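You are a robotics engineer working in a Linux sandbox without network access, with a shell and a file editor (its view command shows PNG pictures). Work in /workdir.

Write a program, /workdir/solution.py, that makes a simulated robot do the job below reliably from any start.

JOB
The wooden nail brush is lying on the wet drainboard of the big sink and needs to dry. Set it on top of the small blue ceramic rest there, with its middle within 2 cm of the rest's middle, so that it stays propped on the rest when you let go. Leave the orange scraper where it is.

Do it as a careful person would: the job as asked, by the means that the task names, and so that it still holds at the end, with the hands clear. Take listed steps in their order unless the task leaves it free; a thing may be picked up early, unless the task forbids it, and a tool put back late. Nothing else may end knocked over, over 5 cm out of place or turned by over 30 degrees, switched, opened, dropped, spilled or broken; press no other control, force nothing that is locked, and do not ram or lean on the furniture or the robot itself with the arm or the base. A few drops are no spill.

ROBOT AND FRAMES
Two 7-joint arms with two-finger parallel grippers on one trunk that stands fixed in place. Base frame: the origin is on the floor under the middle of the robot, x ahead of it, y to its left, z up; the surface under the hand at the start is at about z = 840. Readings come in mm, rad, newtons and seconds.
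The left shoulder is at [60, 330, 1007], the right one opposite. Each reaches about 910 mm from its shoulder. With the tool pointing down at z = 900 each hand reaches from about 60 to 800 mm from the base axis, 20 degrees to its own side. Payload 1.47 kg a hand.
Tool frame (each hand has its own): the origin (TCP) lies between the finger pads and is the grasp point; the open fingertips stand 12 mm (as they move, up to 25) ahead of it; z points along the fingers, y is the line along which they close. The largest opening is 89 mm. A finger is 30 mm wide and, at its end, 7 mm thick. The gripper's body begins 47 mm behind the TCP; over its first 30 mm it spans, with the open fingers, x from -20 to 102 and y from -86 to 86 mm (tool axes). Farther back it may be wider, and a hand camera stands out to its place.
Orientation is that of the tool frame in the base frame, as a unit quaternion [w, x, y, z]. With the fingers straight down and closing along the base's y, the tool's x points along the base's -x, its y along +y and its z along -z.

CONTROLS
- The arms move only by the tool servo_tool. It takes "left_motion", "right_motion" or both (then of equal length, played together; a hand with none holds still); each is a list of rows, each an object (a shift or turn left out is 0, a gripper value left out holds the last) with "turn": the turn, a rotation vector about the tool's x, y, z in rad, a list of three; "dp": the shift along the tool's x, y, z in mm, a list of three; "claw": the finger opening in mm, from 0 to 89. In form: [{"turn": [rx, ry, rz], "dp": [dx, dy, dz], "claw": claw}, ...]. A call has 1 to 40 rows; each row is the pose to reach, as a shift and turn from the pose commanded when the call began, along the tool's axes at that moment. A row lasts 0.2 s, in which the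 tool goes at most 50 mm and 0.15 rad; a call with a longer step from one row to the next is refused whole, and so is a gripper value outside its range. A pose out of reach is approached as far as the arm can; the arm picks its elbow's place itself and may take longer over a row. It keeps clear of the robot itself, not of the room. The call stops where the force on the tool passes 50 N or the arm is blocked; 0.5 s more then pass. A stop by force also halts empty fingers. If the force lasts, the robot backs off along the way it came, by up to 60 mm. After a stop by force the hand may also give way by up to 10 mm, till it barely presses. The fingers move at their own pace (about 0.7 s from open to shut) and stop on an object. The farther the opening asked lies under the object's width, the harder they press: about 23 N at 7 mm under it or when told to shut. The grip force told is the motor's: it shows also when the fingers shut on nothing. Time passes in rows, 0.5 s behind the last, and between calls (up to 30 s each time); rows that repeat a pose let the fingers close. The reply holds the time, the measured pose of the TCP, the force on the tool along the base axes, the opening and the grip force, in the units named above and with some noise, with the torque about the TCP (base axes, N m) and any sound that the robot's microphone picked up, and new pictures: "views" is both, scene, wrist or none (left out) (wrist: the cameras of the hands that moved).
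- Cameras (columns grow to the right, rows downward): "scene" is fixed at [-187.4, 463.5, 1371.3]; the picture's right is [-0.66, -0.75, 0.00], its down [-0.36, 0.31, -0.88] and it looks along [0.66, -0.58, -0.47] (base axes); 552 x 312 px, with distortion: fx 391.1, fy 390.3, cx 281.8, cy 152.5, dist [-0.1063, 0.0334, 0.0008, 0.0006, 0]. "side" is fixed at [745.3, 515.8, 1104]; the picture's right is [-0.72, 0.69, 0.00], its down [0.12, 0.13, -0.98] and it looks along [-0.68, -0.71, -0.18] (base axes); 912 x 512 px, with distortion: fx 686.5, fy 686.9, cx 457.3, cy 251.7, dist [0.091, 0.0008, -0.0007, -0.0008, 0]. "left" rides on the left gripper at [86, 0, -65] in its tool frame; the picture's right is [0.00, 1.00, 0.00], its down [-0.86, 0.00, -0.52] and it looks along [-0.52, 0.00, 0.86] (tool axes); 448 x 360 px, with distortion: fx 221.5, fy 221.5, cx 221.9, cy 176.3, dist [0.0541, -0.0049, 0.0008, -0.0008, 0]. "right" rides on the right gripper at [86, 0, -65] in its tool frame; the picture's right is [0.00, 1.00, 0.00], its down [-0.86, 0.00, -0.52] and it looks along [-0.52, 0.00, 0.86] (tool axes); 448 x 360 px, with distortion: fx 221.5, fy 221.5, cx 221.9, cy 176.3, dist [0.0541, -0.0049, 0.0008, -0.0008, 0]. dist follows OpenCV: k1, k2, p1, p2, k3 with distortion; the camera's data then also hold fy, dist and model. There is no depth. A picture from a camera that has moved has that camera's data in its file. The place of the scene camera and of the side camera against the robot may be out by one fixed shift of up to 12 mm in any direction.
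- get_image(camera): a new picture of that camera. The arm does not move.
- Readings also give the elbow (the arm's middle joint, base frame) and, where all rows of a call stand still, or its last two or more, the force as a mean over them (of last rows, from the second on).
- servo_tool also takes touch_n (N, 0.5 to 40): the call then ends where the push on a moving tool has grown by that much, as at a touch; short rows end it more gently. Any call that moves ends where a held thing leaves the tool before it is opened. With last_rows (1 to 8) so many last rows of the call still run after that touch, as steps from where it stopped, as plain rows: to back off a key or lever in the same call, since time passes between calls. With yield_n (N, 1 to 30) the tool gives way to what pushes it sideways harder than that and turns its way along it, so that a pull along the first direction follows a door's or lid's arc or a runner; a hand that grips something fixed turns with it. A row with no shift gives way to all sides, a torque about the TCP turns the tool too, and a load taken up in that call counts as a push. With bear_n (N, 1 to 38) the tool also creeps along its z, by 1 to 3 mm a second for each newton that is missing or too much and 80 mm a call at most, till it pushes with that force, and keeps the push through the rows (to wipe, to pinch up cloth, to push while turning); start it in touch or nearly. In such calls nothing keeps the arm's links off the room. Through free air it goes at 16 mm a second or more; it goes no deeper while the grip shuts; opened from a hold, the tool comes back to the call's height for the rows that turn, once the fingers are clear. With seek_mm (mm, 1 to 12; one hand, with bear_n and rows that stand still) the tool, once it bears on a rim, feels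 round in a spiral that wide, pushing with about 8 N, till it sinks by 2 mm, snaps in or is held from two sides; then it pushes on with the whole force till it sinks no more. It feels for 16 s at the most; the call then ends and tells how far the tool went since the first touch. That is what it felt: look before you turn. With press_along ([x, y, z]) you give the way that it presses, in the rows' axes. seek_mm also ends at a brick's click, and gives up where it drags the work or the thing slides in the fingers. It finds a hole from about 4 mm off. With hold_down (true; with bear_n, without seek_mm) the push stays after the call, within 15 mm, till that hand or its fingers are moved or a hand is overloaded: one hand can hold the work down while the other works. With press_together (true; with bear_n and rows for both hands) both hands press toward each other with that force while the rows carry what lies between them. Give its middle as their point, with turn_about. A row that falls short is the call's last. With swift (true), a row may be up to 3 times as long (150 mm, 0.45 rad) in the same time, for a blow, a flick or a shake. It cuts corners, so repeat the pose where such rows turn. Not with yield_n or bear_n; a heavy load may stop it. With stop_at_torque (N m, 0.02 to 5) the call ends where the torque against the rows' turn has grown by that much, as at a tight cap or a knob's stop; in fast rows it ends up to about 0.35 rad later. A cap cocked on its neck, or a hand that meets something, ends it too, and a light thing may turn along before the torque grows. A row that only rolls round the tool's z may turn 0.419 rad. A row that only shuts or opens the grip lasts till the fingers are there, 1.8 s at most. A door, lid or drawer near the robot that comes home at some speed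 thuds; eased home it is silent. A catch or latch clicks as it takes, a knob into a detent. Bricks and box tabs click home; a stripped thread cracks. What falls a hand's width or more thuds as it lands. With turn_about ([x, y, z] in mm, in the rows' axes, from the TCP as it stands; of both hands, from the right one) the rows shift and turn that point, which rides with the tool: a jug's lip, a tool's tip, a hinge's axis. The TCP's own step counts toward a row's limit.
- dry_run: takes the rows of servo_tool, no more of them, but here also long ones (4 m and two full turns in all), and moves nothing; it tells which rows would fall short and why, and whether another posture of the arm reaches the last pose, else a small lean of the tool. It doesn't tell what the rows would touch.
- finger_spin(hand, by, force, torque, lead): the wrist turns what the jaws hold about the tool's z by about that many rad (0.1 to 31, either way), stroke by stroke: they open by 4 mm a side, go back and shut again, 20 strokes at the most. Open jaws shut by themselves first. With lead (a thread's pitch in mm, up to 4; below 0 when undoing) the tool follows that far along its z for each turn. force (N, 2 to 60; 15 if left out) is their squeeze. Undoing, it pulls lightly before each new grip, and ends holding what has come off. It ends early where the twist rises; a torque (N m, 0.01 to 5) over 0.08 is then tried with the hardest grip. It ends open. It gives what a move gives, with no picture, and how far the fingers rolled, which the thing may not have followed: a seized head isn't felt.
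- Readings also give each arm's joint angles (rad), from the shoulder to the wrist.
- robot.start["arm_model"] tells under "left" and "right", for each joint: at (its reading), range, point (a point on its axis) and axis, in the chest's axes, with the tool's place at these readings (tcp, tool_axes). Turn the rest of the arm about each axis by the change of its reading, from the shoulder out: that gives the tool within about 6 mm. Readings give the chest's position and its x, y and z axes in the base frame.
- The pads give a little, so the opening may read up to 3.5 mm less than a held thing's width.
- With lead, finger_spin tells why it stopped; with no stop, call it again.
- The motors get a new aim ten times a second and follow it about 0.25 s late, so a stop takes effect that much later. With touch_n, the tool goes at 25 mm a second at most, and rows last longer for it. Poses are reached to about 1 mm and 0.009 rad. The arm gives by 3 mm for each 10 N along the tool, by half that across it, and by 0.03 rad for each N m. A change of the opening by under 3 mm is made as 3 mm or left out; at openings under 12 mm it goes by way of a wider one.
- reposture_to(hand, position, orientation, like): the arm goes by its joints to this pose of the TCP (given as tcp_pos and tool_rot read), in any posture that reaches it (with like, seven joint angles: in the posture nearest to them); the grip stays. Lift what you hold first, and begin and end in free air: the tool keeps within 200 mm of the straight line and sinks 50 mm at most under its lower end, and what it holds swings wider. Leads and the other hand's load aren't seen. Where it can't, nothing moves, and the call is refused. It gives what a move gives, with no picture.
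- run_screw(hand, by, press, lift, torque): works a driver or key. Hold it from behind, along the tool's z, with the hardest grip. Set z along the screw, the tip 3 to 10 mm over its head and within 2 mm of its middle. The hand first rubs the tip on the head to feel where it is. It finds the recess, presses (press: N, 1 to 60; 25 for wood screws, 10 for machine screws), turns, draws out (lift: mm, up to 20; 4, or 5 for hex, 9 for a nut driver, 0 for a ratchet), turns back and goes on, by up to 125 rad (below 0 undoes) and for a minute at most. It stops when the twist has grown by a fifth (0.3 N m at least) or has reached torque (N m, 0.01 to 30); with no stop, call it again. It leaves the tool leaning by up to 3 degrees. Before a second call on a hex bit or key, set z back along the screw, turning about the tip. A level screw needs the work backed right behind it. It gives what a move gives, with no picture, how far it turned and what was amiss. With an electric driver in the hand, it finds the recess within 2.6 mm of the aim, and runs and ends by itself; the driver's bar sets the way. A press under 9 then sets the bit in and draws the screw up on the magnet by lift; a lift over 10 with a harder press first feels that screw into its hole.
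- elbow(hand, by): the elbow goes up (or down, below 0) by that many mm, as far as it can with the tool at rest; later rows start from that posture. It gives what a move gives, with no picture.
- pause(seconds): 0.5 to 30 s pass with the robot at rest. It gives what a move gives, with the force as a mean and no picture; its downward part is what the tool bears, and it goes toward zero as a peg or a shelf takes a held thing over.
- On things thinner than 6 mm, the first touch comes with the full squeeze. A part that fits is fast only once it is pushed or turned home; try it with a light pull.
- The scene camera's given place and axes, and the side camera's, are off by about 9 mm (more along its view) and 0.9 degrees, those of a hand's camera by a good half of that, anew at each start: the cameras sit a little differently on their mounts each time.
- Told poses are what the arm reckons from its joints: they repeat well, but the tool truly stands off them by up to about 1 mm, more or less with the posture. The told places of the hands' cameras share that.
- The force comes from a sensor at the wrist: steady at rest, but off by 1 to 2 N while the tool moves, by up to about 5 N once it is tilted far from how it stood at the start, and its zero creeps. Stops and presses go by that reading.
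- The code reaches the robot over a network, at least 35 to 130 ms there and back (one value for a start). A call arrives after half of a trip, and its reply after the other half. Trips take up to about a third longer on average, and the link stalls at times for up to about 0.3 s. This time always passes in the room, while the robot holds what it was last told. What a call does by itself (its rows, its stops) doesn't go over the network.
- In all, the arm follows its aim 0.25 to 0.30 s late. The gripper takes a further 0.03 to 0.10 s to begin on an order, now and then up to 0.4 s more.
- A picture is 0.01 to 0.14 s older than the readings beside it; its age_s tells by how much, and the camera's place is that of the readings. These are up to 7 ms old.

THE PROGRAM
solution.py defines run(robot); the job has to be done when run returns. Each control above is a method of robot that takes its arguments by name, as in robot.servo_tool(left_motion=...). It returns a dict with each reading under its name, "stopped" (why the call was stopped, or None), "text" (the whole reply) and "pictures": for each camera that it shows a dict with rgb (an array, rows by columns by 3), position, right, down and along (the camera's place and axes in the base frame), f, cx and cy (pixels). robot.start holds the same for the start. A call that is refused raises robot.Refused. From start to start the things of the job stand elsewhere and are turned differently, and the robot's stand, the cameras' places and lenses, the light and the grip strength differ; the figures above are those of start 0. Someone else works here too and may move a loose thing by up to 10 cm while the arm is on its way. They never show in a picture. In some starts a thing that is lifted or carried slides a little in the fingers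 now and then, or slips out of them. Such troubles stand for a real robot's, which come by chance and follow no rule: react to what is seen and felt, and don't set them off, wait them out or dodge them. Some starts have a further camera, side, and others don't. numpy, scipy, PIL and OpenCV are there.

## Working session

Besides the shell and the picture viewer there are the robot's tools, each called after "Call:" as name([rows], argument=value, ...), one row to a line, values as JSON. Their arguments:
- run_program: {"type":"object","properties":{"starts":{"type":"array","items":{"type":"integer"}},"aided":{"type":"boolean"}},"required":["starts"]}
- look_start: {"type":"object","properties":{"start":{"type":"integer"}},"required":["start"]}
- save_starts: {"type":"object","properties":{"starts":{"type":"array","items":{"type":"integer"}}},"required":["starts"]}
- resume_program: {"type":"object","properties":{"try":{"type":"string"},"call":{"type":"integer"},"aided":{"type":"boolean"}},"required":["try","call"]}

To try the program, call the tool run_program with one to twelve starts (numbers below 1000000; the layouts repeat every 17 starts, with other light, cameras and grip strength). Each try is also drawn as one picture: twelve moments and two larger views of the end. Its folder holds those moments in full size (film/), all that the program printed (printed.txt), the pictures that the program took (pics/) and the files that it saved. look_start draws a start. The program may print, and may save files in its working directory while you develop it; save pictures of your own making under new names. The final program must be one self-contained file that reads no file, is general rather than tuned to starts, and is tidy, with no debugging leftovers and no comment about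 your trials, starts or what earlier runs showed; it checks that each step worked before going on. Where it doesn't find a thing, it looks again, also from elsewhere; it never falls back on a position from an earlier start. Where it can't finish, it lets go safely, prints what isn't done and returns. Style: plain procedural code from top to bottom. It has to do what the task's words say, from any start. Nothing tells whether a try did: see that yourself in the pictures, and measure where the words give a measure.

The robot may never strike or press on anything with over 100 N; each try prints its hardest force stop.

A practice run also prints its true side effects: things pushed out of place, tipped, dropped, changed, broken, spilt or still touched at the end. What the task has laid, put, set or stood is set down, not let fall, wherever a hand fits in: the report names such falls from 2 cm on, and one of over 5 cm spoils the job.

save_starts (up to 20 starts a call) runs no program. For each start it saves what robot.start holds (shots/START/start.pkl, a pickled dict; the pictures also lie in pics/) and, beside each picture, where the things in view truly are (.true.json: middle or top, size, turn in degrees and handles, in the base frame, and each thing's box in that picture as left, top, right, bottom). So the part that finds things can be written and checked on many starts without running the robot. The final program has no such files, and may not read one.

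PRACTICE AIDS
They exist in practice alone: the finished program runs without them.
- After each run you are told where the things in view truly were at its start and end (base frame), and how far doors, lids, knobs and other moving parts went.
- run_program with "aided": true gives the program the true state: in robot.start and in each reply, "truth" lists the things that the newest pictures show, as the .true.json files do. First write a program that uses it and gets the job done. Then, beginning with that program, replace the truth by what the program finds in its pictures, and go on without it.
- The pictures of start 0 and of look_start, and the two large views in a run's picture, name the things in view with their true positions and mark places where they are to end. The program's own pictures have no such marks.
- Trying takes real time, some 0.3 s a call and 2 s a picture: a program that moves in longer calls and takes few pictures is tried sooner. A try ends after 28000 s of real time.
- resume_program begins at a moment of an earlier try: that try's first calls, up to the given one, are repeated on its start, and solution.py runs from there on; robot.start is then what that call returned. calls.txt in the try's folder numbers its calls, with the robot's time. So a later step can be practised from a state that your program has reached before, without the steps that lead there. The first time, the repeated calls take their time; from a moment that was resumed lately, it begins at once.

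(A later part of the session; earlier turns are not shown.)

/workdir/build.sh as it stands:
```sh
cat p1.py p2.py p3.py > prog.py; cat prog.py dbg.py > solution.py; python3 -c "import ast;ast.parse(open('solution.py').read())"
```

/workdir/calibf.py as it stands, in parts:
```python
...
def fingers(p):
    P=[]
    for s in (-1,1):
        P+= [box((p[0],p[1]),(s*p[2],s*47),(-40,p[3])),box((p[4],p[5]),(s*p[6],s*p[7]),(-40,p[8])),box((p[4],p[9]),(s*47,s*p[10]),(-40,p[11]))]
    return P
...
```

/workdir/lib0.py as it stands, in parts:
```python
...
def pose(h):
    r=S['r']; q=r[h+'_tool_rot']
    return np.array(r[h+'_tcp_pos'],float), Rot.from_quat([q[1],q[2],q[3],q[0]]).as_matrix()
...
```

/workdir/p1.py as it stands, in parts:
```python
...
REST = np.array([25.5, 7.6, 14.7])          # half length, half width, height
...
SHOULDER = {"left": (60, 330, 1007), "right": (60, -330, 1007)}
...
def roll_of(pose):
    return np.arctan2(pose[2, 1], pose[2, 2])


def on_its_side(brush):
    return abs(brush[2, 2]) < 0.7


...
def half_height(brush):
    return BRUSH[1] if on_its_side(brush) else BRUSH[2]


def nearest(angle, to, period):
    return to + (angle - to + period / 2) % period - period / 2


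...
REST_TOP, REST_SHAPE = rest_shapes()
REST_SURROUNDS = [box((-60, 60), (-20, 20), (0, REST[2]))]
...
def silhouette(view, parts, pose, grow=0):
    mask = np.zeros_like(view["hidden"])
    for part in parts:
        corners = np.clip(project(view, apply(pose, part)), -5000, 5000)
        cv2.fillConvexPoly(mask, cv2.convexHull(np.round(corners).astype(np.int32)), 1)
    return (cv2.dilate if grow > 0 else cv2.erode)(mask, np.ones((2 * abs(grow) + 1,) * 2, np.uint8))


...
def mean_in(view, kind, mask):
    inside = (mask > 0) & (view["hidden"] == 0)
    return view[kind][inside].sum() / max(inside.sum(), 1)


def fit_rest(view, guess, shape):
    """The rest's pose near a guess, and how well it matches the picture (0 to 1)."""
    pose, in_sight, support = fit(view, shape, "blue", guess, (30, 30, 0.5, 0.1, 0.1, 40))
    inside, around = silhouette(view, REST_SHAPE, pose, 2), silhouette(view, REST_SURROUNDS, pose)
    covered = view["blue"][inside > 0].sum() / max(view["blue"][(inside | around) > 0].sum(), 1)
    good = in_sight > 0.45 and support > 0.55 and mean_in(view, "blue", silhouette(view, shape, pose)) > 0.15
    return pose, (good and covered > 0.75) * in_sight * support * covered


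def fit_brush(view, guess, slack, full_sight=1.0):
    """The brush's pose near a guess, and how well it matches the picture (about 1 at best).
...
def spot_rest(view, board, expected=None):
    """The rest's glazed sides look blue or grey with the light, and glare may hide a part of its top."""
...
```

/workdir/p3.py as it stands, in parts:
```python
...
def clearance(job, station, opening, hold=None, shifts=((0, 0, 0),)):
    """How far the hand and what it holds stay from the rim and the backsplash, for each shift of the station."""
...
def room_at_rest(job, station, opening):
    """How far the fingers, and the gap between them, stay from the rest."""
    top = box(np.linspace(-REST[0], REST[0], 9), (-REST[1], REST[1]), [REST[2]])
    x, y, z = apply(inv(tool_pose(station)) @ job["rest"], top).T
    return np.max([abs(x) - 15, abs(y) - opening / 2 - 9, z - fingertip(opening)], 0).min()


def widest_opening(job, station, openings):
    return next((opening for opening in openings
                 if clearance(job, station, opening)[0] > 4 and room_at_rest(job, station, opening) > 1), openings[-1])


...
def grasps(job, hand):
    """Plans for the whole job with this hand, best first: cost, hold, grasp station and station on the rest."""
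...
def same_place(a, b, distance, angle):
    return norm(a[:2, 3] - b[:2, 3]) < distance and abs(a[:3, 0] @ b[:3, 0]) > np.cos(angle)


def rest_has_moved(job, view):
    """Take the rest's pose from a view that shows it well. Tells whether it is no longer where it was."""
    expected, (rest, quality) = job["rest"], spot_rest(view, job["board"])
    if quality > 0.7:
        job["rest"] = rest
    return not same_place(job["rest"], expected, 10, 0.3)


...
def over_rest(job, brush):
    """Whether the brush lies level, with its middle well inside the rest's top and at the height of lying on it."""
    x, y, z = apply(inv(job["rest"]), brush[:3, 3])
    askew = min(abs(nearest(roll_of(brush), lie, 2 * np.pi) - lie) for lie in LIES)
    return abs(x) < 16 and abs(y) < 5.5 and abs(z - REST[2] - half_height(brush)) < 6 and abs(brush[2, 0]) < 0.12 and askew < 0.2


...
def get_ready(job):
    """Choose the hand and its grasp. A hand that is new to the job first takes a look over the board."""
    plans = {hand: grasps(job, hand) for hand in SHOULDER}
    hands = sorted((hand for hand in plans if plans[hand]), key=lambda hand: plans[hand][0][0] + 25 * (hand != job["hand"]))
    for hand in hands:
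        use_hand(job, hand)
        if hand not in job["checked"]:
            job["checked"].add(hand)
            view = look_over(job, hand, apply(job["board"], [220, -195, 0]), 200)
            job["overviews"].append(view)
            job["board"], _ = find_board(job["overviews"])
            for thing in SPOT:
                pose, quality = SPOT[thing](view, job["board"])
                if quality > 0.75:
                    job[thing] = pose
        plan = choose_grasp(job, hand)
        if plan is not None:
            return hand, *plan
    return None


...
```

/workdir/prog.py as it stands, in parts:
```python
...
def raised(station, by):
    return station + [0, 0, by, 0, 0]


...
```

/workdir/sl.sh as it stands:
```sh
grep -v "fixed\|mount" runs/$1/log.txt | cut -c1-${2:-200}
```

View /workdir/v/t13.png

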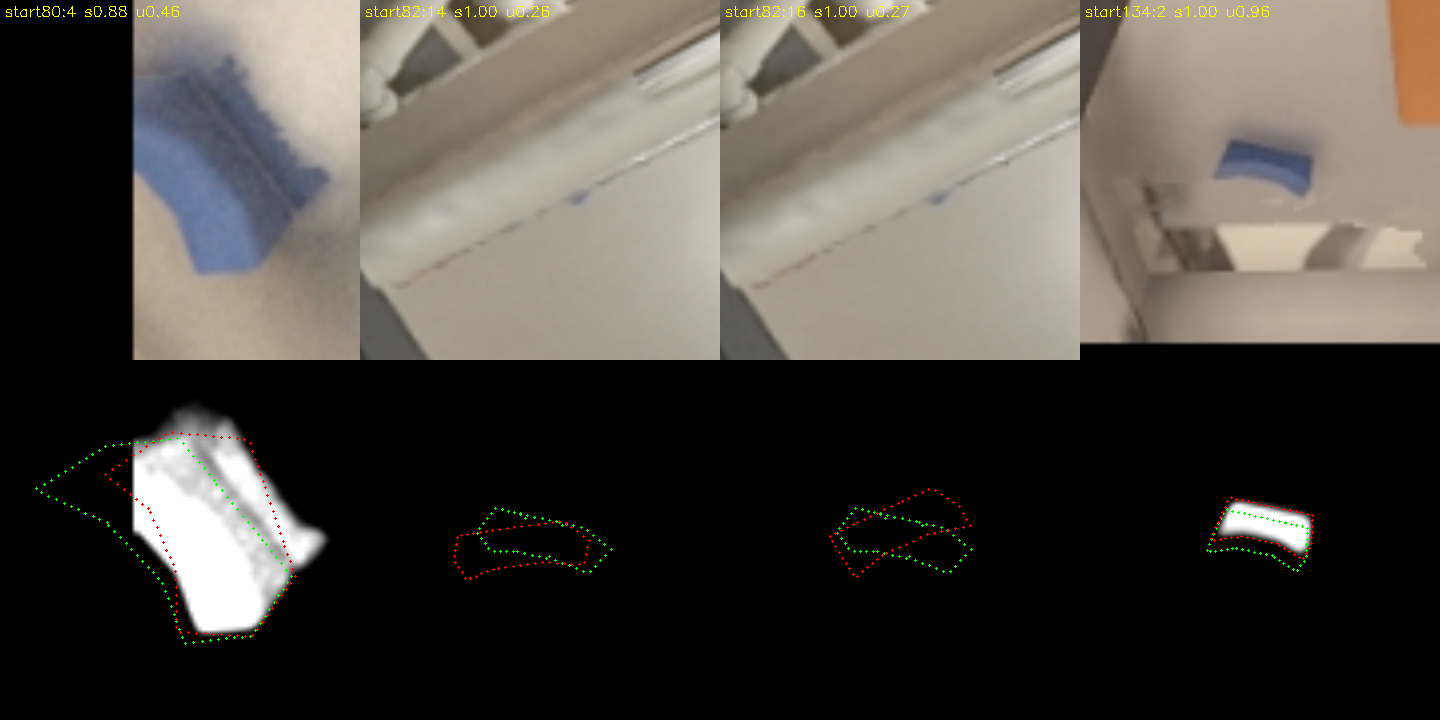

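```bash
cd /workdir && python - <<'EOF'
s=open('p3.py').read()
assert s.count('spot_rest(view, job["board"])')==2
s=s.replace('spot_rest(view, job["board"])','spot_rest(view, job["board"], job["rest"])')
open('p3.py','w').write(s)
EOF
sh build.sh; python t8.py - '022*' '023*' | cut -c1-200
```

```text
held 142 none 0 | xy,z,pitch,roll,q mean [0.61 0.54 0.57 0.69 0.96] max [2.1 1.7 4.4 3.5] qmin 0.72 zbias -0.4
open 61 none 0 | xy,z,pitch,roll,q mean [0.54 0.54 0.47 0.4  0.96] max [1.1 1.5 1.3 1.6] qmin 0.85 zbias -0.4
near 49 none 0 | xy,z,pitch,roll,q mean [0.82 0.5  0.72 0.61 0.93] max [4.1 2.1 5.4 2.7] qmin 0.34 zbias -0.3
     023_start73 7 [4.1 0.  5.4 0.3 0.8]
mid 71 none 0 | xy,z,pitch,roll,q mean [1.74 2.21 1.98 0.99 0.92] max [5.5 7.5 8.  4.1] qmin 0.58 zbias -2.1
far 27 none 0 | xy,z,pitch,roll,q mean [2.01 1.54 2.49 1.21 0.95] max [3.8 5.4 5.6 3. ] qmin 0.87 zbias -0.2
```

Call:
run_program(starts=[56,82,77,67,80,101,102,103,104,105,106,108], aided=true)

```text
start 56: the program ran to its end; ended at 66 s after 34 calls; force stops 0; side effects: none; picture: runs/024_start56/film.png
truly, at the start (base frame, mm): nail brush middle [284.0, 230.0, 857.0], turned 180.0 degrees; chopstick rest middle [309.0, 167.0, 847.0], turned 4.0 degrees; dough scraper middle [570.0, 212.0, 841.0], turned 180.0 degrees
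truly, at the end (base frame, mm): nail brush middle [310.0, 167.0, 872.0], turned -176.0 degrees; chopstick rest middle [309.0, 167.0, 847.0], turned 4.0 degrees; dough scraper middle [570.0, 212.0, 841.0], turned 180.0 degrees
The brush lies on the rest.

start 82: the program ran to its end; ended at 66 s after 32 calls; force stops 0; side effects: none; picture: runs/024_start82/film.png
truly, at the start (base frame, mm): nail brush middle [537.0, 110.0, 857.0], turned 135.0 degrees; chopstick rest middle [501.0, -132.0, 847.0], turned 75.0 degrees
truly, at the end (base frame, mm): nail brush middle [504.0, -123.0, 872.0], turned 136.0 degrees; chopstick rest middle [501.0, -132.0, 847.0], turned 75.0 degrees; dough scraper middle [797.0, -9.0, 841.0], turned 135.0 degrees; hand soap pump middle [529.0, -790.0, 1254.0], slid to -0.0 (shut 0.0, open 16.0); hand sink hot tap middle [632.0, -703.0, 952.0], turned to 0.0 degrees (shut 0.0, open 80.0)
truly, parts that move: hand soap pump slides from 0 (shut) to 16 (open) mm: -0 at the start, -0 to -0 on the way, -0 at the end; hand sink hot tap turns from 0 (shut) to 80 (open) degrees: 0 at the start, 0 to 0 on the way, 0 at the end
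The brush lies on the rest.

start 77: the program ran to its end; ended at 60 s after 33 calls; force stops 0; side effects: none; picture: runs/024_start77/film.png
truly, at the start (base frame, mm): nail brush middle [659.0, -110.0, 857.0], turned 180.0 degrees; chopstick rest middle [428.0, -145.0, 847.0], turned -36.0 degrees; dough scraper middle [683.0, -30.0, 841.0], turned 180.0 degrees
truly, at the end (base frame, mm): nail brush middle [428.0, -145.0, 872.0], turned 155.0 degrees; chopstick rest middle [428.0, -145.0, 847.0], turned -36.0 degrees; dough scraper middle [683.0, -30.0, 841.0], turned 180.0 degrees
The brush lies on the rest.

start 67: the program ran to its end; ended at 85 s after 53 calls; force stops 0; side effects: none; picture: runs/024_start67/film.png
truly, at the start (base frame, mm): nail brush middle [428.0, 181.0, 857.0], turned 180.0 degrees; chopstick rest middle [377.0, 64.0, 847.0], turned -104.0 degrees; dough scraper middle [570.0, -74.0, 841.0], turned 180.0 degrees
truly, at the end (base frame, mm): nail brush middle [377.0, 63.0, 872.0], turned -104.0 degrees; chopstick rest middle [377.0, 64.0, 847.0], turned -104.0 degrees; dough scraper middle [570.0, -74.0, 841.0], turned 180.0 degrees
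truly, parts that move: sanitize bay drain poppet slides from 0 (shut) to 22 (open) mm: -0 at the start, -0 to -0 on the way, -0 at the end
The brush has slipped out of the fingers; looking for it.
The brush lies on the rest.

start 80: the program ran to its end; ended at 72 s after 39 calls; force stops 0; side effects: none; picture: runs/024_start80/film.png
truly, at the start (base frame, mm): nail brush middle [337.0, -1.0, 857.0], turned 180.0 degrees; chopstick rest middle [386.0, -187.0, 847.0], turned 6.0 degrees; dough scraper middle [481.0, -30.0, 841.0], turned 180.0 degrees
truly, at the end (base frame, mm): nail brush middle [388.0, -183.0, 872.0], turned -174.0 degrees; chopstick rest middle [386.0, -187.0, 847.0], turned 6.0 degrees; dough scraper middle [481.0, -30.0, 841.0], turned 180.0 degrees
Things are not where they were, or the way to the brush is blocked; planning anew.
The brush lies on the rest.

start 101: the program ran to its end; ended at 62 s after 32 calls; force stops 0; side effects: none; picture: runs/024_start101/film.png
truly, at the start (base frame, mm): nail brush middle [428.0, 181.0, 857.0], turned 180.0 degrees; chopstick rest middle [377.0, 64.0, 847.0], turned -104.0 degrees; dough scraper middle [570.0, -74.0, 841.0], turned 180.0 degrees
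truly, at the end (base frame, mm): nail brush middle [377.0, 63.0, 872.0], turned -103.0 degrees; chopstick rest middle [377.0, 64.0, 847.0], turned -104.0 degrees; dough scraper middle [570.0, -74.0, 841.0], turned 180.0 degrees
truly, parts that move: sanitize bay drain poppet slides from 0 (shut) to 22 (open) mm: -0 at the start, -0 to -0 on the way, -0 at the end
The brush lies on the rest.

start 102: the program ran to its end; ended at 59 s after 32 calls; force stops 0; side effects: none; picture: runs/024_start102/film.png
truly, at the start (base frame, mm): nail brush middle [333.0, -35.0, 857.0], turned 180.0 degrees; chopstick rest middle [359.0, 134.0, 847.0], turned -17.0 degrees; dough scraper middle [549.0, 20.0, 841.0], turned 180.0 degrees
truly, at the end (base frame, mm): nail brush middle [358.0, 134.0, 872.0], turned 173.0 degrees; chopstick rest middle [359.0, 134.0, 847.0], turned -17.0 degrees; dough scraper middle [549.0, 20.0, 841.0], turned 180.0 degrees
The brush lies on the rest.

start 103: the program ran to its end; ended at 77 s after 41 calls; force stops 0; side effects: none; picture: runs/024_start103/film.png
truly, at the start (base frame, mm): nail brush middle [563.0, 84.0, 857.0], turned 180.0 degrees; chopstick rest middle [426.0, 144.0, 847.0], turned -40.0 degrees; dough scraper middle [526.0, 20.0, 841.0], turned 180.0 degrees
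truly, at the end (base frame, mm): nail brush middle [426.0, 144.0, 872.0], turned -41.0 degrees; chopstick rest middle [426.0, 144.0, 847.0], turned -40.0 degrees; dough scraper middle [526.0, 20.0, 841.0], turned 180.0 degrees
truly, parts that move: sanitize bay drain poppet slides from 0 (shut) to 22 (open) mm: -0 at the start, -0 to -0 on the way, -0 at the end
Things are not where they were, or the way to the brush is blocked; planning anew.
The brush lies on the rest.

start 104: the program ran to its end; ended at 60 s after 32 calls; force stops 0; side effects: none; picture: runs/024_start104/film.png
truly, at the start (base frame, mm): nail brush middle [374.0, 77.0, 857.0], turned 180.0 degrees; chopstick rest middle [549.0, 113.0, 847.0], turned 86.0 degrees; dough scraper middle [620.0, 125.0, 841.0], turned 180.0 degrees
truly, at the end (base frame, mm): nail brush middle [549.0, 114.0, 872.0], turned 85.0 degrees; chopstick rest middle [549.0, 113.0, 847.0], turned 86.0 degrees; dough scraper middle [620.0, 125.0, 841.0], turned 180.0 degrees
The brush lies on the rest.

start 105: the program ran to its end; ended at 85 s after 53 calls; force stops 0; side effects: none; picture: runs/024_start105/film.png
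truly, at the start (base frame, mm): nail brush middle [509.0, 35.0, 857.0], turned 180.0 degrees; chopstick rest middle [294.0, -130.0, 847.0], turned -79.0 degrees; dough scraper middle [570.0, 144.0, 841.0], turned 180.0 degrees
truly, at the end (base frame, mm): nail brush middle [293.0, -127.0, 872.0], turned -179.0 degrees; chopstick rest middle [294.0, -130.0, 847.0], turned -79.0 degrees; dough scraper middle [570.0, 144.0, 841.0], turned 180.0 degrees
The brush has slipped out of the fingers; looking for it.
The brush lies on the rest.

start 106: the program ran to its end; ended at 75 s after 40 calls; force stops 0; side effects: none; picture: runs/024_start106/film.png
truly, at the start (base frame, mm): nail brush middle [540.0, 7.0, 857.0], turned 180.0 degrees; chopstick rest middle [647.0, 116.0, 847.0], turned -162.0 degrees; dough scraper middle [660.0, 20.0, 841.0], turned 180.0 degrees
truly, at the end (base frame, mm): nail brush middle [647.0, 116.0, 872.0], turned -163.0 degrees; chopstick rest middle [647.0, 116.0, 847.0], turned -162.0 degrees; dough scraper middle [660.0, 20.0, 841.0], turned 180.0 degrees
Things are not where they were, or the way to the brush is blocked; planning anew.
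The brush lies on the rest.

start 108: the program ran to its end; ended at 68 s after 34 calls; force stops 0; side effects: none; picture: runs/024_start108/film.png
truly, at the start (base frame, mm): nail brush middle [656.0, 186.0, 857.0], turned 180.0 degrees; chopstick rest middle [455.0, 136.0, 847.0], turned -175.0 degrees; dough scraper middle [661.0, 70.0, 841.0], turned 180.0 degrees
truly, at the end (base frame, mm): nail brush middle [455.0, 136.0, 872.0], turned -175.0 degrees; chopstick rest middle [455.0, 136.0, 847.0], turned -175.0 degrees; dough scraper middle [661.0, 70.0, 841.0], turned 180.0 degrees
The brush lies on the rest.
```

Call:
resume_program(try="009_start0", call=27, aided=true)

```text
start 0: the program ran to its end; ended at 135 s after 55 calls; force stops 0; side effects: none; picture: runs/025_start0/film.png
truly, at the start (base frame, mm): nail brush middle [333.0, -35.0, 857.0], turned -180.0 degrees; chopstick rest middle [359.0, 134.0, 847.0], turned -17.0 degrees; dough scraper middle [549.0, 20.0, 841.0], turned 180.0 degrees
truly, at the end (base frame, mm): nail brush middle [360.0, 133.0, 873.0], turned -108.0 degrees; chopstick rest middle [359.0, 134.0, 847.0], turned -17.0 degrees; dough scraper middle [549.0, 20.0, 841.0], turned 180.0 degrees
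The brush has slipped out of the fingers; looking for it.
The brush lies on the rest.
```

Call:
resume_program(try="008_start16", call=23, aided=true)

```text
start 16: the program ran to its end; ended at 124 s after 53 calls; force stops 0; side effects: none; picture: runs/026_start16/film.png
truly, at the start (base frame, mm): nail brush middle [428.0, 181.0, 857.0], turned -180.0 degrees; chopstick rest middle [377.0, 64.0, 847.0], turned -104.0 degrees; dough scraper middle [570.0, -74.0, 841.0], turned 180.0 degrees
truly, at the end (base frame, mm): nail brush middle [377.0, 65.0, 872.0], turned 76.0 degrees; chopstick rest middle [377.0, 64.0, 847.0], turned -104.0 degrees; dough scraper middle [570.0, -74.0, 841.0], turned 180.0 degrees
truly, parts that move: sanitize bay drain poppet slides from 0 (shut) to 22 (open) mm: -0 at the start, -0 to -0 on the way, -0 at the end
The brush has slipped out of the fingers; looking for it.
The brush lies on the rest.
```

```bash
cd /workdir && sh sl.sh 024_start80 170; sh sl.sh 024_start105 170
```

```text
    board [232.5 173. ] 0.3 0.39
    spot_brush hand [336.8  -1.4 851.8] h-0.5 roll1.0 pitch-2.0 ERR [-0.2 -0.4 -5.2] -0.5 truetilt 0 q0.97
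    spot_brush hand None q0.00
    spot_rest hand [ 385.7 -184.8  840. ] h6.3 roll-0.0 pitch0.0 ERR [-0.3  2.2  0.3] 0.3 truetilt 0 q0.95
    spot_rest hand [ 386.7 -189.2  840. ] h4.3 roll0.0 pitch0.0 ERR [ 0.7 -2.2  0.3] -1.7 truetilt 0 q0.91
    board [235.5 174.5] 0.0 0.43
    spot_brush hand [337.3   0.5 851.9] h0.2 roll1.9 pitch-2.1 ERR [ 0.3  1.5 -5.1] 0.2 truetilt 0 q0.97
    spot_rest hand [ 385.6 -184.6  840.1] h6.1 roll-0.0 pitch0.0 ERR [-0.4  2.4  0.4] 0.1 truetilt 0 q0.97
[11.5] get_ready ('left', array([340.56,   0.56, 869.18,   0.  ,   0.25]), array([-1.2,  0. , 17.5]))
    spot_brush hand [337.5  -1.  856.1] h-0.1 roll-0.7 pitch0.9 ERR [ 0.5 -0.  -0.9] -0.1 truetilt 0 q0.98
    spot_rest hand [ 384.2 -185.8  840.1] h6.5 roll-0.0 pitch0.0 ERR [-1.8  1.2  0.4] 0.5 truetilt 0 q0.87
    spot_brush hand [289.  -32.9 855.6] h0.4 roll1.3 pitch-0.3 ERR [ 0.   1.1 -1.4] -0.6 truetilt 0 q0.94
    spot_rest hand [ 379.7 -178.7  840.1] h-0.8 roll-0.0 pitch0.0 ERR [-6.3  8.3  0.4] -6.8 truetilt 0 q0.32
Things are not where they were, or the way to the brush is blocked; planning anew.
[20.7] pick_up False
[25.5] get_ready ('left', array([292.27, -32.86, 872.85,   0.01,   0.25]), array([-1.2,  0. , 17.5]))
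    spot_brush hand [289.3 -33.4 856.2] h0.6 roll-0.4 pitch-0.5 ERR [ 0.3  0.6 -0.8] -0.4 truetilt 0 q0.93
    spot_rest hand None q0.00
    spot_brush hand [288.9 -33.  856. ] h0.6 roll0.2 pitch-0.9 ERR [-0.1  1.  -1. ] -0.4 truetilt 0 q0.94
    spot_rest hand [ 383.7 -185.8  840.1] h5.9 roll-0.0 pitch0.0 ERR [-2.3  1.2  0.4] -0.1 truetilt 0 q0.28
    follow [288.7 -32.9 855.9] h0.7 roll-0.1 pitch-0.4 ERR [-0.3  1.1 -1.1] -0.3 truetilt 0
    spot_rest hand None q0.00
    hold True [-0.3  0.  17.6] pitch 14.1 w 35.9 [288.6 -32.8 855.8] h0.8 roll0.1 pitch-0.2 ERR [-0.4  1.2 -1.2] -0.2 truetilt 0
[46.1] pick_up True
[46.1] choose_placing (array([ 390.84, -182.11,  888.67,    0.11,    0.25]), 'room', array([1.9]), 'off', array([ 3. ,  3. , 31.4]), 'phi', 0)
    route [[293.0, -33.0, 905.0], [376.0, -114.0, 905.0]]
[49.5] carry True [ 376.5  -114.6   905.3     0.11    0.24]
    hold True [-0.3  0.  17.8] pitch 14.4 w 35.9 [ 372.  -115.4  887.5] h6.0 roll-0.4 pitch0.5 ERR [ 0.   0.6 -1.5] 0.0 truetilt 1
    spot_rest hand [ 384.6 -186.1  840.1] h5.6 roll0.0 pitch0.0 ERR [-1.4  0.9  0.4] -0.4 truetilt 0 q0.86
[50.3] choose_placing (array([ 391.44, -182.43,  888.73,    0.1 ,    0.25]), 'room', array([1.8]), 'off', array([ 3. ,  3. , 31.4]), 'phi', 0)
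    route [[376.0, -115.0, 905.0], [391.0, -182.0, 905.0]]
[52.7] carry True [ 391.4  -182.4   904.      0.1     0.25]
    hold True [-0.3  0.  17.7] pitch 14.4 w 35.9 [ 387.4 -182.3  887.2] h5.9 roll0.1 pitch-0.3 ERR [-0.6  0.7 -0.8] -0.1 truetilt 0
    spot_rest hand None q0.00
   [59.4] stopped: stopped in row 11 (left hand): the force on the tool changed by as much as was asked; the commanded pose now l [ 391.6  -182.5   887.9     0.1     0.25
    hold True [-0.3  0.  17.7] pitch 14.4 w 35.9 [ 387.6 -182.8  870.6] h5.4 roll0.2 pitch0.2 ERR [-0.4  0.2 -1.4] -0.6 truetilt 0
[61.0] lower_onto_rest True
    follow [ 387.4 -182.8  870.6] h5.3 roll-0.0 pitch0.1 ERR [-0.6  0.2 -1.4] -0.7 truetilt 0
[63.2] let_go True
    spot_brush hand [ 388.  -182.6  870. ] h5.3 roll0.4 pitch1.0 ERR [ 0.   0.4 -2. ] -0.7 truetilt 0 q0.91
    spot_rest hand None q0.00
[68.5] stays_on_rest True
The brush lies on the rest.
    board [233. 221.] 0.0 0.42
    spot_brush hand [511.6  30.8 851.6] h-0.6 roll-1.4 pitch0.9 ERR [ 2.6 -4.2 -5.4] -0.6 truetilt 0 q0.97
    spot_brush hand [510.3  32.7 855.5] h0.1 roll-2.6 pitch-0.5 ERR [ 1.3 -2.3 -1.5] 0.1 truetilt 0 q0.93
    spot_rest hand [ 293.1 -131.5  840. ] h-80.8 roll-0.0 pitch0.0 ERR [-0.9 -1.5  0.3] -1.8 truetilt 0 q0.96
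    spot_rest hand [ 294.5 -131.7  840. ] h-78.9 roll0.0 pitch0.0 ERR [ 0.5 -1.7  0.3] 0.1 truetilt 0 q0.95
    board [232.5 221. ] 0.0 0.49
    spot_brush hand [510.3  33.6 854.6] h-1.1 roll-0.4 pitch0.9 ERR [ 1.3 -1.4 -2.4] -1.1 truetilt 0 q0.98
    spot_rest hand [ 292.9 -129.8  840.2] h-79.9 roll-0.0 pitch0.0 ERR [-1.1  0.2  0.5] -0.9 truetilt 0 q0.95
[12.9] get_ready ('left', array([510.31,  33.56, 868.85,  -0.02,  -0.  ]), array([ 0. ,  0. , 14.3]))
    spot_brush hand [508.6  34.3 856.1] h-0.1 roll-0.1 pitch0.6 ERR [-0.4 -0.7 -0.9] -0.1 truetilt 0 q0.96
    spot_rest hand None q0.00
    spot_brush hand [508.6  34.7 856.3] h-0.2 roll0.2 pitch-0.3 ERR [-0.4 -0.3 -0.7] -0.2 truetilt 0 q1.00
    spot_rest hand None q0.00
    follow [508.7  34.5 856.8] h-0.2 roll-0.4 pitch-0.3 ERR [-0.3 -0.5 -0.2] -0.2 truetilt 0
    spot_rest hand None q0.00
    hold True [ 0.1 -0.1 14. ] pitch -0.3 w 35.7 [508.7  34.  856.8] h-0.3 roll-0.3 pitch-0.2 ERR [-0.3  0.  -0.2] -0.3 truetilt 0
[29.1] pick_up True
[29.1] choose_placing (array([ 292.4 , -126.77,  885.52,    0.  ,   -0.  ]), 'room', array([10.6]), 'off', array([-3. ,  0. , 31.4]), 'phi', 80)
    route [[509.0, 34.0, 902.0], [361.0, -130.0, 902.0]]
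   [31.7] stopped: stopped in row 2 (left hand): the held thing left the tool; the commanded pose is now the measured one [499.4  23.4 901.5  -0.   -0. ]
[31.7] carry False [499.4  23.4 901.5  -0.   -0. ]
    hold False [ 0.1 -0.1 14. ] pitch -0.3 w 25.9 [508.7  34.  856.8] h-0.3 roll-0.3 pitch-0.2 ERR [-3.3 -1.  -0.2] -1.3 truetilt 0
The brush has slipped out of the fingers; looking for it.
[33.1] put_back None
    spot_brush hand [511.7  34.3 856.7] h0.5 roll1.0 pitch-0.2 ERR [-0.3 -0.7 -0.3] -0.5 truetilt 0 q1.00
    spot_brush hand None q0.00
[39.5] search True
[39.5] get_ready ('left', array([511.72,  34.28, 870.99,   0.01,  -0.  ]), array([ 0. ,  0. , 14.3]))
    spot_brush hand [512.   34.1 856.2] h0.6 roll-0.4 pitch0.5 ERR [-0.  -0.9 -0.8] -0.4 truetilt 0 q0.98
    spot_rest hand None q0.00
    spot_brush hand [511.9  34.6 856.4] h0.5 roll0.0 pitch-0.1 ERR [-0.1 -0.4 -0.6] -0.5 truetilt 0 q1.00
    spot_rest hand None q0.00
    follow [511.8  34.4 856.8] h0.4 roll-0.2 pitch-0.2 ERR [-0.2 -0.6 -0.2] -0.6 truetilt 0
    spot_rest hand None q0.00
    hold True [ 0.4 -0.1 14.6] pitch -0.3 w 35.7 [511.8  34.5 856.8] h0.1 roll0.2 pitch-0.3 ERR [-0.2 -0.5 -0.2] 0.1 truetilt 0
[59.4] pick_up True
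[59.4] choose_placing (array([ 292.74, -126.76,  886.12,    0.  ,   -0.  ]), 'room', array([10.7]), 'off', array([-3. ,  0. , 31.4]), 'phi', 80)
    route [[512.0, 34.0, 902.0], [361.0, -130.0, 902.0]]
[63.9] carry True [ 361.1 -130.7  902.9    0.     0. ]
    hold True [ 0.1 -0.1 14.8] pitch 0.0 w 35.7 [ 361.1 -130.7  887.7] h0.3 roll-0.3 pitch-0.1 ERR [ 0.1  0.3 -0.3] 0.3 truetilt 0
    spot_rest hand [ 294.  -130.   840.1] h-79.1 roll0.0 pitch0.0 ERR [-0.  -0.   0.4] -0.1 truetilt 0 q0.87
[64.7] choose_placing (array([ 293.52, -127.  ,  886.31,    0.02,    0.  ]), 'room', array([10.3]), 'off', array([-3. ,  0. , 31.4]), 'phi', 80)
    route [[361.0, -130.0, 902.0], [294.0, -127.0, 902.0]]
[66.7] carry True [ 293.5  -127.4   901.7     0.01   -0.  ]
    hold True [ 0.1 -0.  14.9] pitch 0.1 w 35.7 [ 293.7 -127.3  887. ] h0.8 roll0.2 pitch0.2 ERR [-0.3 -0.3 -1. ] -0.2 truetilt 0
    spot_rest hand None q0.00
   [72.2] stopped: stopped in row 10 (left hand): the force on the tool changed by as much as was asked; the commanded pose now l [ 293.4  -126.8   886.4     0.01    0.  
    hold True [ 0.1 -0.  14.9] pitch 0.1 w 35.7 [ 293.3 -126.9  871.5] h0.8 roll-0.4 pitch0.1 ERR [ 0.3  0.1 -0.5] -0.2 truetilt 0
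[73.1] lower_onto_rest True
    follow [ 293.1 -127.   871.6] h0.8 roll-0.3 pitch0.0 ERR [ 0.1 -0.  -0.4] -0.2 truetilt 0
[75.4] let_go True
    spot_brush hand [ 293.2 -127.1  871.3] h0.7 roll0.2 pitch0.0 ERR [ 0.2 -0.1 -0.7] -0.3 truetilt 0 q0.94
    spot_rest hand None q0.00
[80.4] stays_on_rest True
The brush lies on the rest.
```

View /workdir/runs/024_start105/film.png

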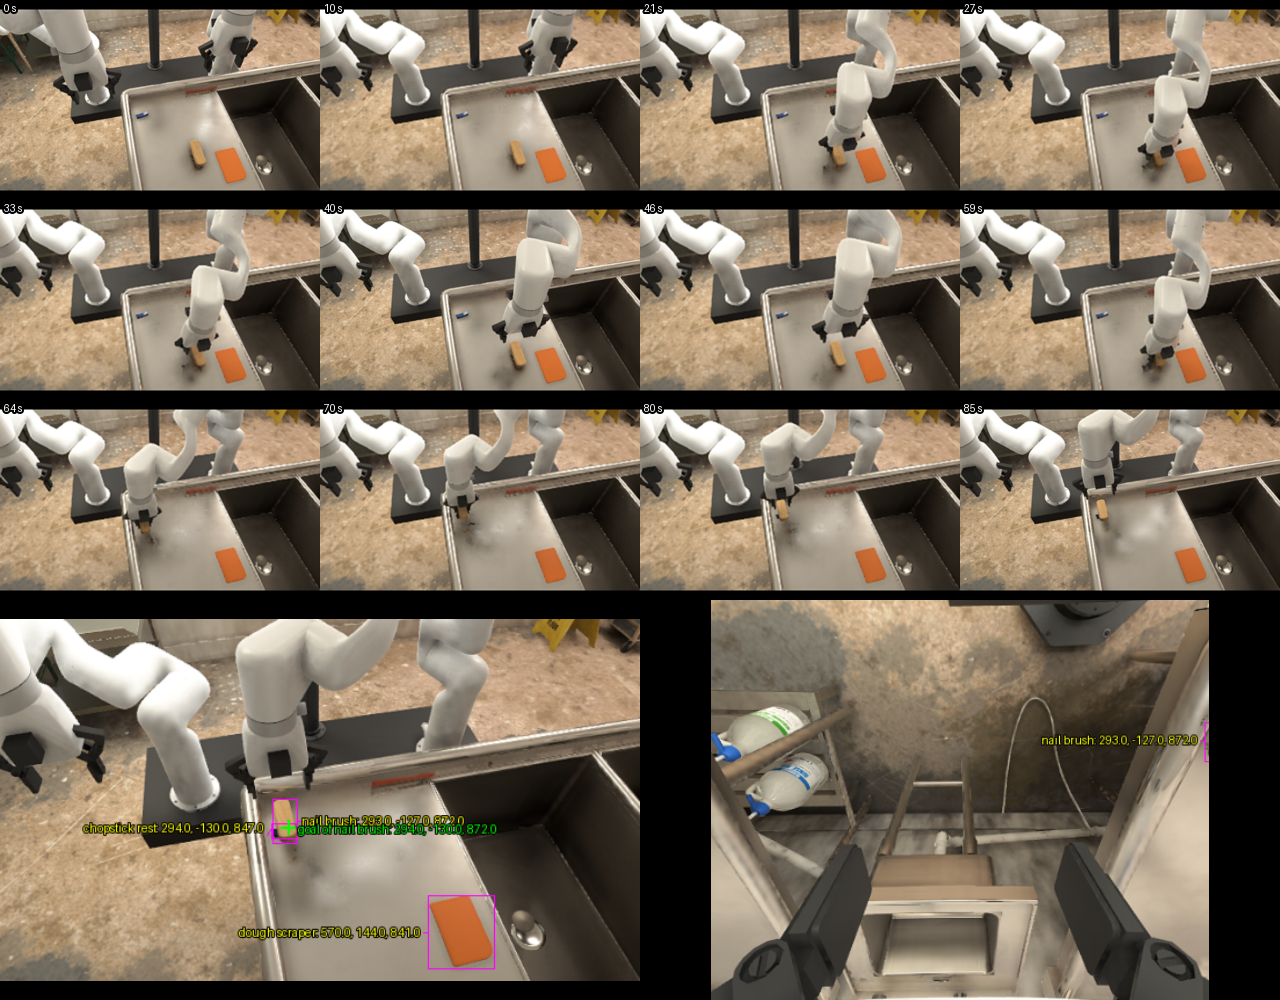

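```bash
cd /workdir && cat runs/024_start105/printed.txt; ls runs/024_start105 runs/024_start105/film; cat runs/024_start105/calls.txt | cut -c1-140 | sed -n 15,30p
```

```text
The brush has slipped out of the fingers; looking for it.
The brush lies on the rest.
runs/024_start105:
calls.txt
film
film.png
log.txt
pics
printed.txt
solution.py
views.pkl

runs/024_start105/film:
00_0s.png
01_10s.png
02_21s.png
03_27s.png
04_33s.png
05_40s.png
06_46s.png
07_59s.png
08_64s.png
09_70s.png
10_80s.png
11_85s.png
15 29.3 s dry_run
16 30.7 s servo_tool
17 31.7 s servo_tool
18 33.1 s servo_tool
19 34.9 s servo_tool
20 36.2 s servo_tool
21 37.8 s servo_tool
22 38.6 s servo_tool
23 39.5 s servo_tool
24 39.6 s get_image
25 39.7 s get_image
26 46.4 s dry_run
27 47.2 s servo_tool
28 48.0 s servo_tool
29 50.6 s servo_tool
30 51.3 s servo_tool
```

```bash
cd /workdir && awk 'length>118{print FILENAME":"FNR": "length": "$0}' p1.py p2.py p3.py; python -m pyflakes prog.py 2>&1 | head; python - <<'EOF'
import re,ast
s=open('/workdir/prog.py').read()
t=ast.parse(s)
names=[n.name for n in t.body if isinstance(n,ast.FunctionDef)]+[x.id for n in t.body if isinstance(n,ast.Assign) for tg in n.targets for x in ast.walk(tg) if isinstance(x,ast.Name)]
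print([n for n in names if len(re.findall(r'\b'+n+r'\b',s))<2]); print(len(s.splitlines()))
EOF
grep -n "truth\|open(\|pickle\|print" prog.py
```

```text
p1.py:362: 123:     texture = (bristles.sum() * (2 * mean_in(view, "bristly", bristles) - 1) - core.sum() * mean_in(view, "bristly", core))
p1.py:363: 121:     strayed = ((pose[2, 3] - guess[2, 3]) / 30) ** 2 + (nearest(roll_of(pose) - roll_of(guess), 0, 2 * np.pi) / 0.6) ** 2
p3.py:36: 119:                  if clearance(job, station, opening)[0] > 4 and room_at_rest(job, station, opening) > 1), openings[-1])
p3.py:51: 123:     """The brush's pose in the tool frame for a grasp with this lean, gap under the fingertips and shift off its middle."""
p3.py:75: 121:     """The stations of a low, level way to the goal that keeps off the rim and, if it can, off the rest and the basin."""
p3.py:86: 124:             path = raised(np.vstack([np.linspace(start, between, 8, endpoint=False), np.linspace(between, goal, 9)]), extra)
p3.py:290: 119:     """Update where the brush sits in the fingers. Gives the view with the brush masked, or None if it is not there."""
p3.py:365: 129:     return abs(x) < 16 and abs(y) < 5.5 and abs(z - REST[2] - half_height(brush)) < 6 and abs(brush[2, 0]) < 0.12 and askew < 0.2
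p3.py:390: 119:     if after is not None and same_place(after, before, 6 if on_its_side(before) else 3, 0.1) and over_rest(job, after):
p3.py:457: 124:     hands = sorted((hand for hand in plans if plans[hand]), key=lambda hand: plans[hand][0][0] + 25 * (hand != job["hand"]))
python3.13: No module named pyflakes
['run']
998
814:            print("Things are not where they were, or the way to the brush is blocked; planning anew.")
823:    print("The fingers did not get the brush; trying again.")
841:        print("The rest is not in sight; looking for it.")
880:    print("The brush does not stay put; taking hold of it again.")
910:        print("Setting the brush down again.")
915:        print("The brush has slipped out of the fingers; looking for it.")
998:    print(f"Not done: {trouble}." if trouble else "The brush lies on the rest.")
```

```bash
cd /workdir && python - <<'EOF'
def sub(f,pairs):
    s=open(f).read()
    for a,b in pairs:
        assert s.count(a)==1,(f,a)
        s=s.replace(a,b)
    open(f,'w').write(s)
sub('p1.py',[
('''    texture = (bristles.sum() * (2 * mean_in(view, "bristly", bristles) - 1) - core.sum() * mean_in(view, "bristly", core))
    strayed = ((pose[2, 3] - guess[2, 3]) / 30) ** 2 + (nearest(roll_of(pose) - roll_of(guess), 0, 2 * np.pi) / 0.6) ** 2
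''','''    texture = (bristles.sum() * (2 * mean_in(view, "bristly", bristles) - 1)
               - core.sum() * mean_in(view, "bristly", core))
    rolled = nearest(roll_of(pose) - roll_of(guess), 0, 2 * np.pi)
    strayed = ((pose[2, 3] - guess[2, 3]) / 30) ** 2 + (rolled / 0.6) ** 2
'''),
('''    inside, around = silhouette(view, REST_SHAPE, pose, 2), silhouette(view, REST_SURROUNDS, pose)
    covered = view["blue"][inside > 0].sum() / max(view["blue"][(inside | around) > 0].sum(), 1)
    good = in_sight > 0.45 and support > 0.55 and mean_in(view, "blue", silhouette(view, shape, pose)) > 0.15
    return pose, (good and covered > 0.75) * in_sight * support * covered
''','''    inside, around = silhouette(view, REST_SHAPE, pose, 2), silhouette(view, REST_SURROUNDS, pose)
    covered = view["blue"][inside > 0].sum() / max(view["blue"][(inside | around) > 0].sum(), 1)
    blue = mean_in(view, "blue", silhouette(view, shape, pose))
    if in_sight < 0.45 or support < 0.55 or covered < 0.75 or blue < 0.15:
        return pose, 0.0
    return pose, in_sight * support * covered
'''),
])
sub('p3.py',[
('''    return next((opening for opening in openings
                 if clearance(job, station, opening)[0] > 4 and room_at_rest(job, station, opening) > 1), openings[-1])
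''','''    for opening in openings:
        if clearance(job, station, opening)[0] > 4 and room_at_rest(job, station, opening) > 1:
            return opening
    return openings[-1]
'''),
('''"""The brush's pose in the tool frame for a grasp with this lean, gap under the fingertips and shift off its middle."""''',
 '''"""The brush's pose in the tool frame, given the lean, the gap under the fingertips and the shift along it."""'''),
('''"""The stations of a low, level way to the goal that keeps off the rim and, if it can, off the rest and the basin."""''',
 '''"""Stations of a low, level way to the goal that keeps off the rim and, if it can, the rest and the basin."""'''),
('''            path = raised(np.vstack([np.linspace(start, between, 8, endpoint=False), np.linspace(between, goal, 9)]), extra)
''','''            legs = np.linspace(start, between, 8, endpoint=False), np.linspace(between, goal, 9)
            path = raised(np.vstack(legs), extra)
'''),
('''"""Update where the brush sits in the fingers. Gives the view with the brush masked, or None if it is not there."""''',
 '''"""Update where the brush sits in the fingers. Gives the view with the brush masked, or None if it is gone."""'''),
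('''    return abs(x) < 16 and abs(y) < 5.5 and abs(z - REST[2] - half_height(brush)) < 6 and abs(brush[2, 0]) < 0.12 and askew < 0.2
''','''    level = abs(brush[2, 0]) < 0.12 and askew < 0.2
    return level and abs(x) < 16 and abs(y) < 5.5 and abs(z - REST[2] - half_height(brush)) < 6
'''),
('''    if after is not None and same_place(after, before, 6 if on_its_side(before) else 3, 0.1) and over_rest(job, after):
''','''    settling = 6 if on_its_side(before) else 3
    if after is not None and same_place(after, before, settling, 0.1) and over_rest(job, after):
'''),
('''    plans = {hand: grasps(job, hand) for hand in SHOULDER}
    hands = sorted((hand for hand in plans if plans[hand]), key=lambda hand: plans[hand][0][0] + 25 * (hand != job["hand"]))
    for hand in hands:
''','''    plans = {hand: grasps(job, hand) for hand in SHOULDER}
    costs = {hand: plans[hand][0][0] + 25 * (hand != job["hand"]) for hand in plans if plans[hand]}
    for hand in sorted(costs, key=costs.get):
'''),
])
EOF
sh build.sh && cp prog.py solution.py && python -c "import solution" && awk 'length>120' solution.py | wc -l && sed -n 1,60p solution.py && grep -c "DEV" solution.py
```

```text
0
"""Set the wooden nail brush on the blue ceramic rest on the drainboard.

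Lengths are in mm and angles in rad. Poses are 4 x 4 matrices. A "station" of a hand is
[x, y, z, heading, lean]: the TCP's place, the turn about the vertical, and the lean about
the closing line that raises the hand camera.
"""
import itertools

import cv2
import numpy as np
from numpy.linalg import inv, norm
from scipy.ndimage import map_coordinates
from scipy.optimize import least_squares
from scipy.spatial.transform import Rotation

# The drainboard's frame lies at the basin's near corner: x to the back, y into the basin.
BOARD_Z = 840.0
BASIN_LENGTH = 594.0
FRONT_RIM, SIDE_RIM, BACKSPLASH = -19.0, -390.0, 660.0
RIM_HEIGHT, RIM_RADIUS = 60.0, 26.0

# The brush's frame lies in its middle, z from the bristles to the wood. The rest's lies under its middle.
BRUSH = np.array([47.6, 18.0, 16.7])        # half sizes
WOOD = np.array([47.6, 18.0, 9.6])
REST = np.array([25.5, 7.6, 14.7])          # half length, half width, height
LIES = (0.0, np.pi, 1.45, -1.45)            # the brush's roll on its bristles, its back and its sides

OPEN, GRIP = 89.0, 26.0
PAD = 13.0                  # from the TCP to the part of the pads that takes the wood
SHOULDER = {"left": (60, 330, 1007), "right": (60, -330, 1007)}
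OTHER = {"left": "right", "right": "left"}
LOOK_HEIGHT = 120.0         # of the empty hand over its grasp, for looking and travelling
CARRY_HEIGHT = 16.0         # of the carried brush over its place on the rest
# Offsets from the rest, along and across the hand's heading, at which the camera sees it past the held brush.
VIEW_OFFSETS = ((68, 0), (55, 40), (55, -40), (30, 58), (30, -58), (0, 72), (0, -72))


# ---------------------------------------------------------------- geometry

def frame(position=(0, 0, 0), turn=(0, 0, 0)):
    pose = np.eye(4)
    pose[:3, :3] = cv2.Rodrigues(np.array(turn, float))[0]
    pose[:3, 3] = position
    return pose


def apply(pose, points):
    return np.asarray(points, float) @ pose[:3, :3].T + pose[:3, 3]


def heading_of(pose):
    return np.arctan2(pose[1, 0], pose[0, 0])


def roll_of(pose):
    return np.arctan2(pose[2, 1], pose[2, 2])


def on_its_side(brush):
    return abs(brush[2, 2]) < 0.7
0
```

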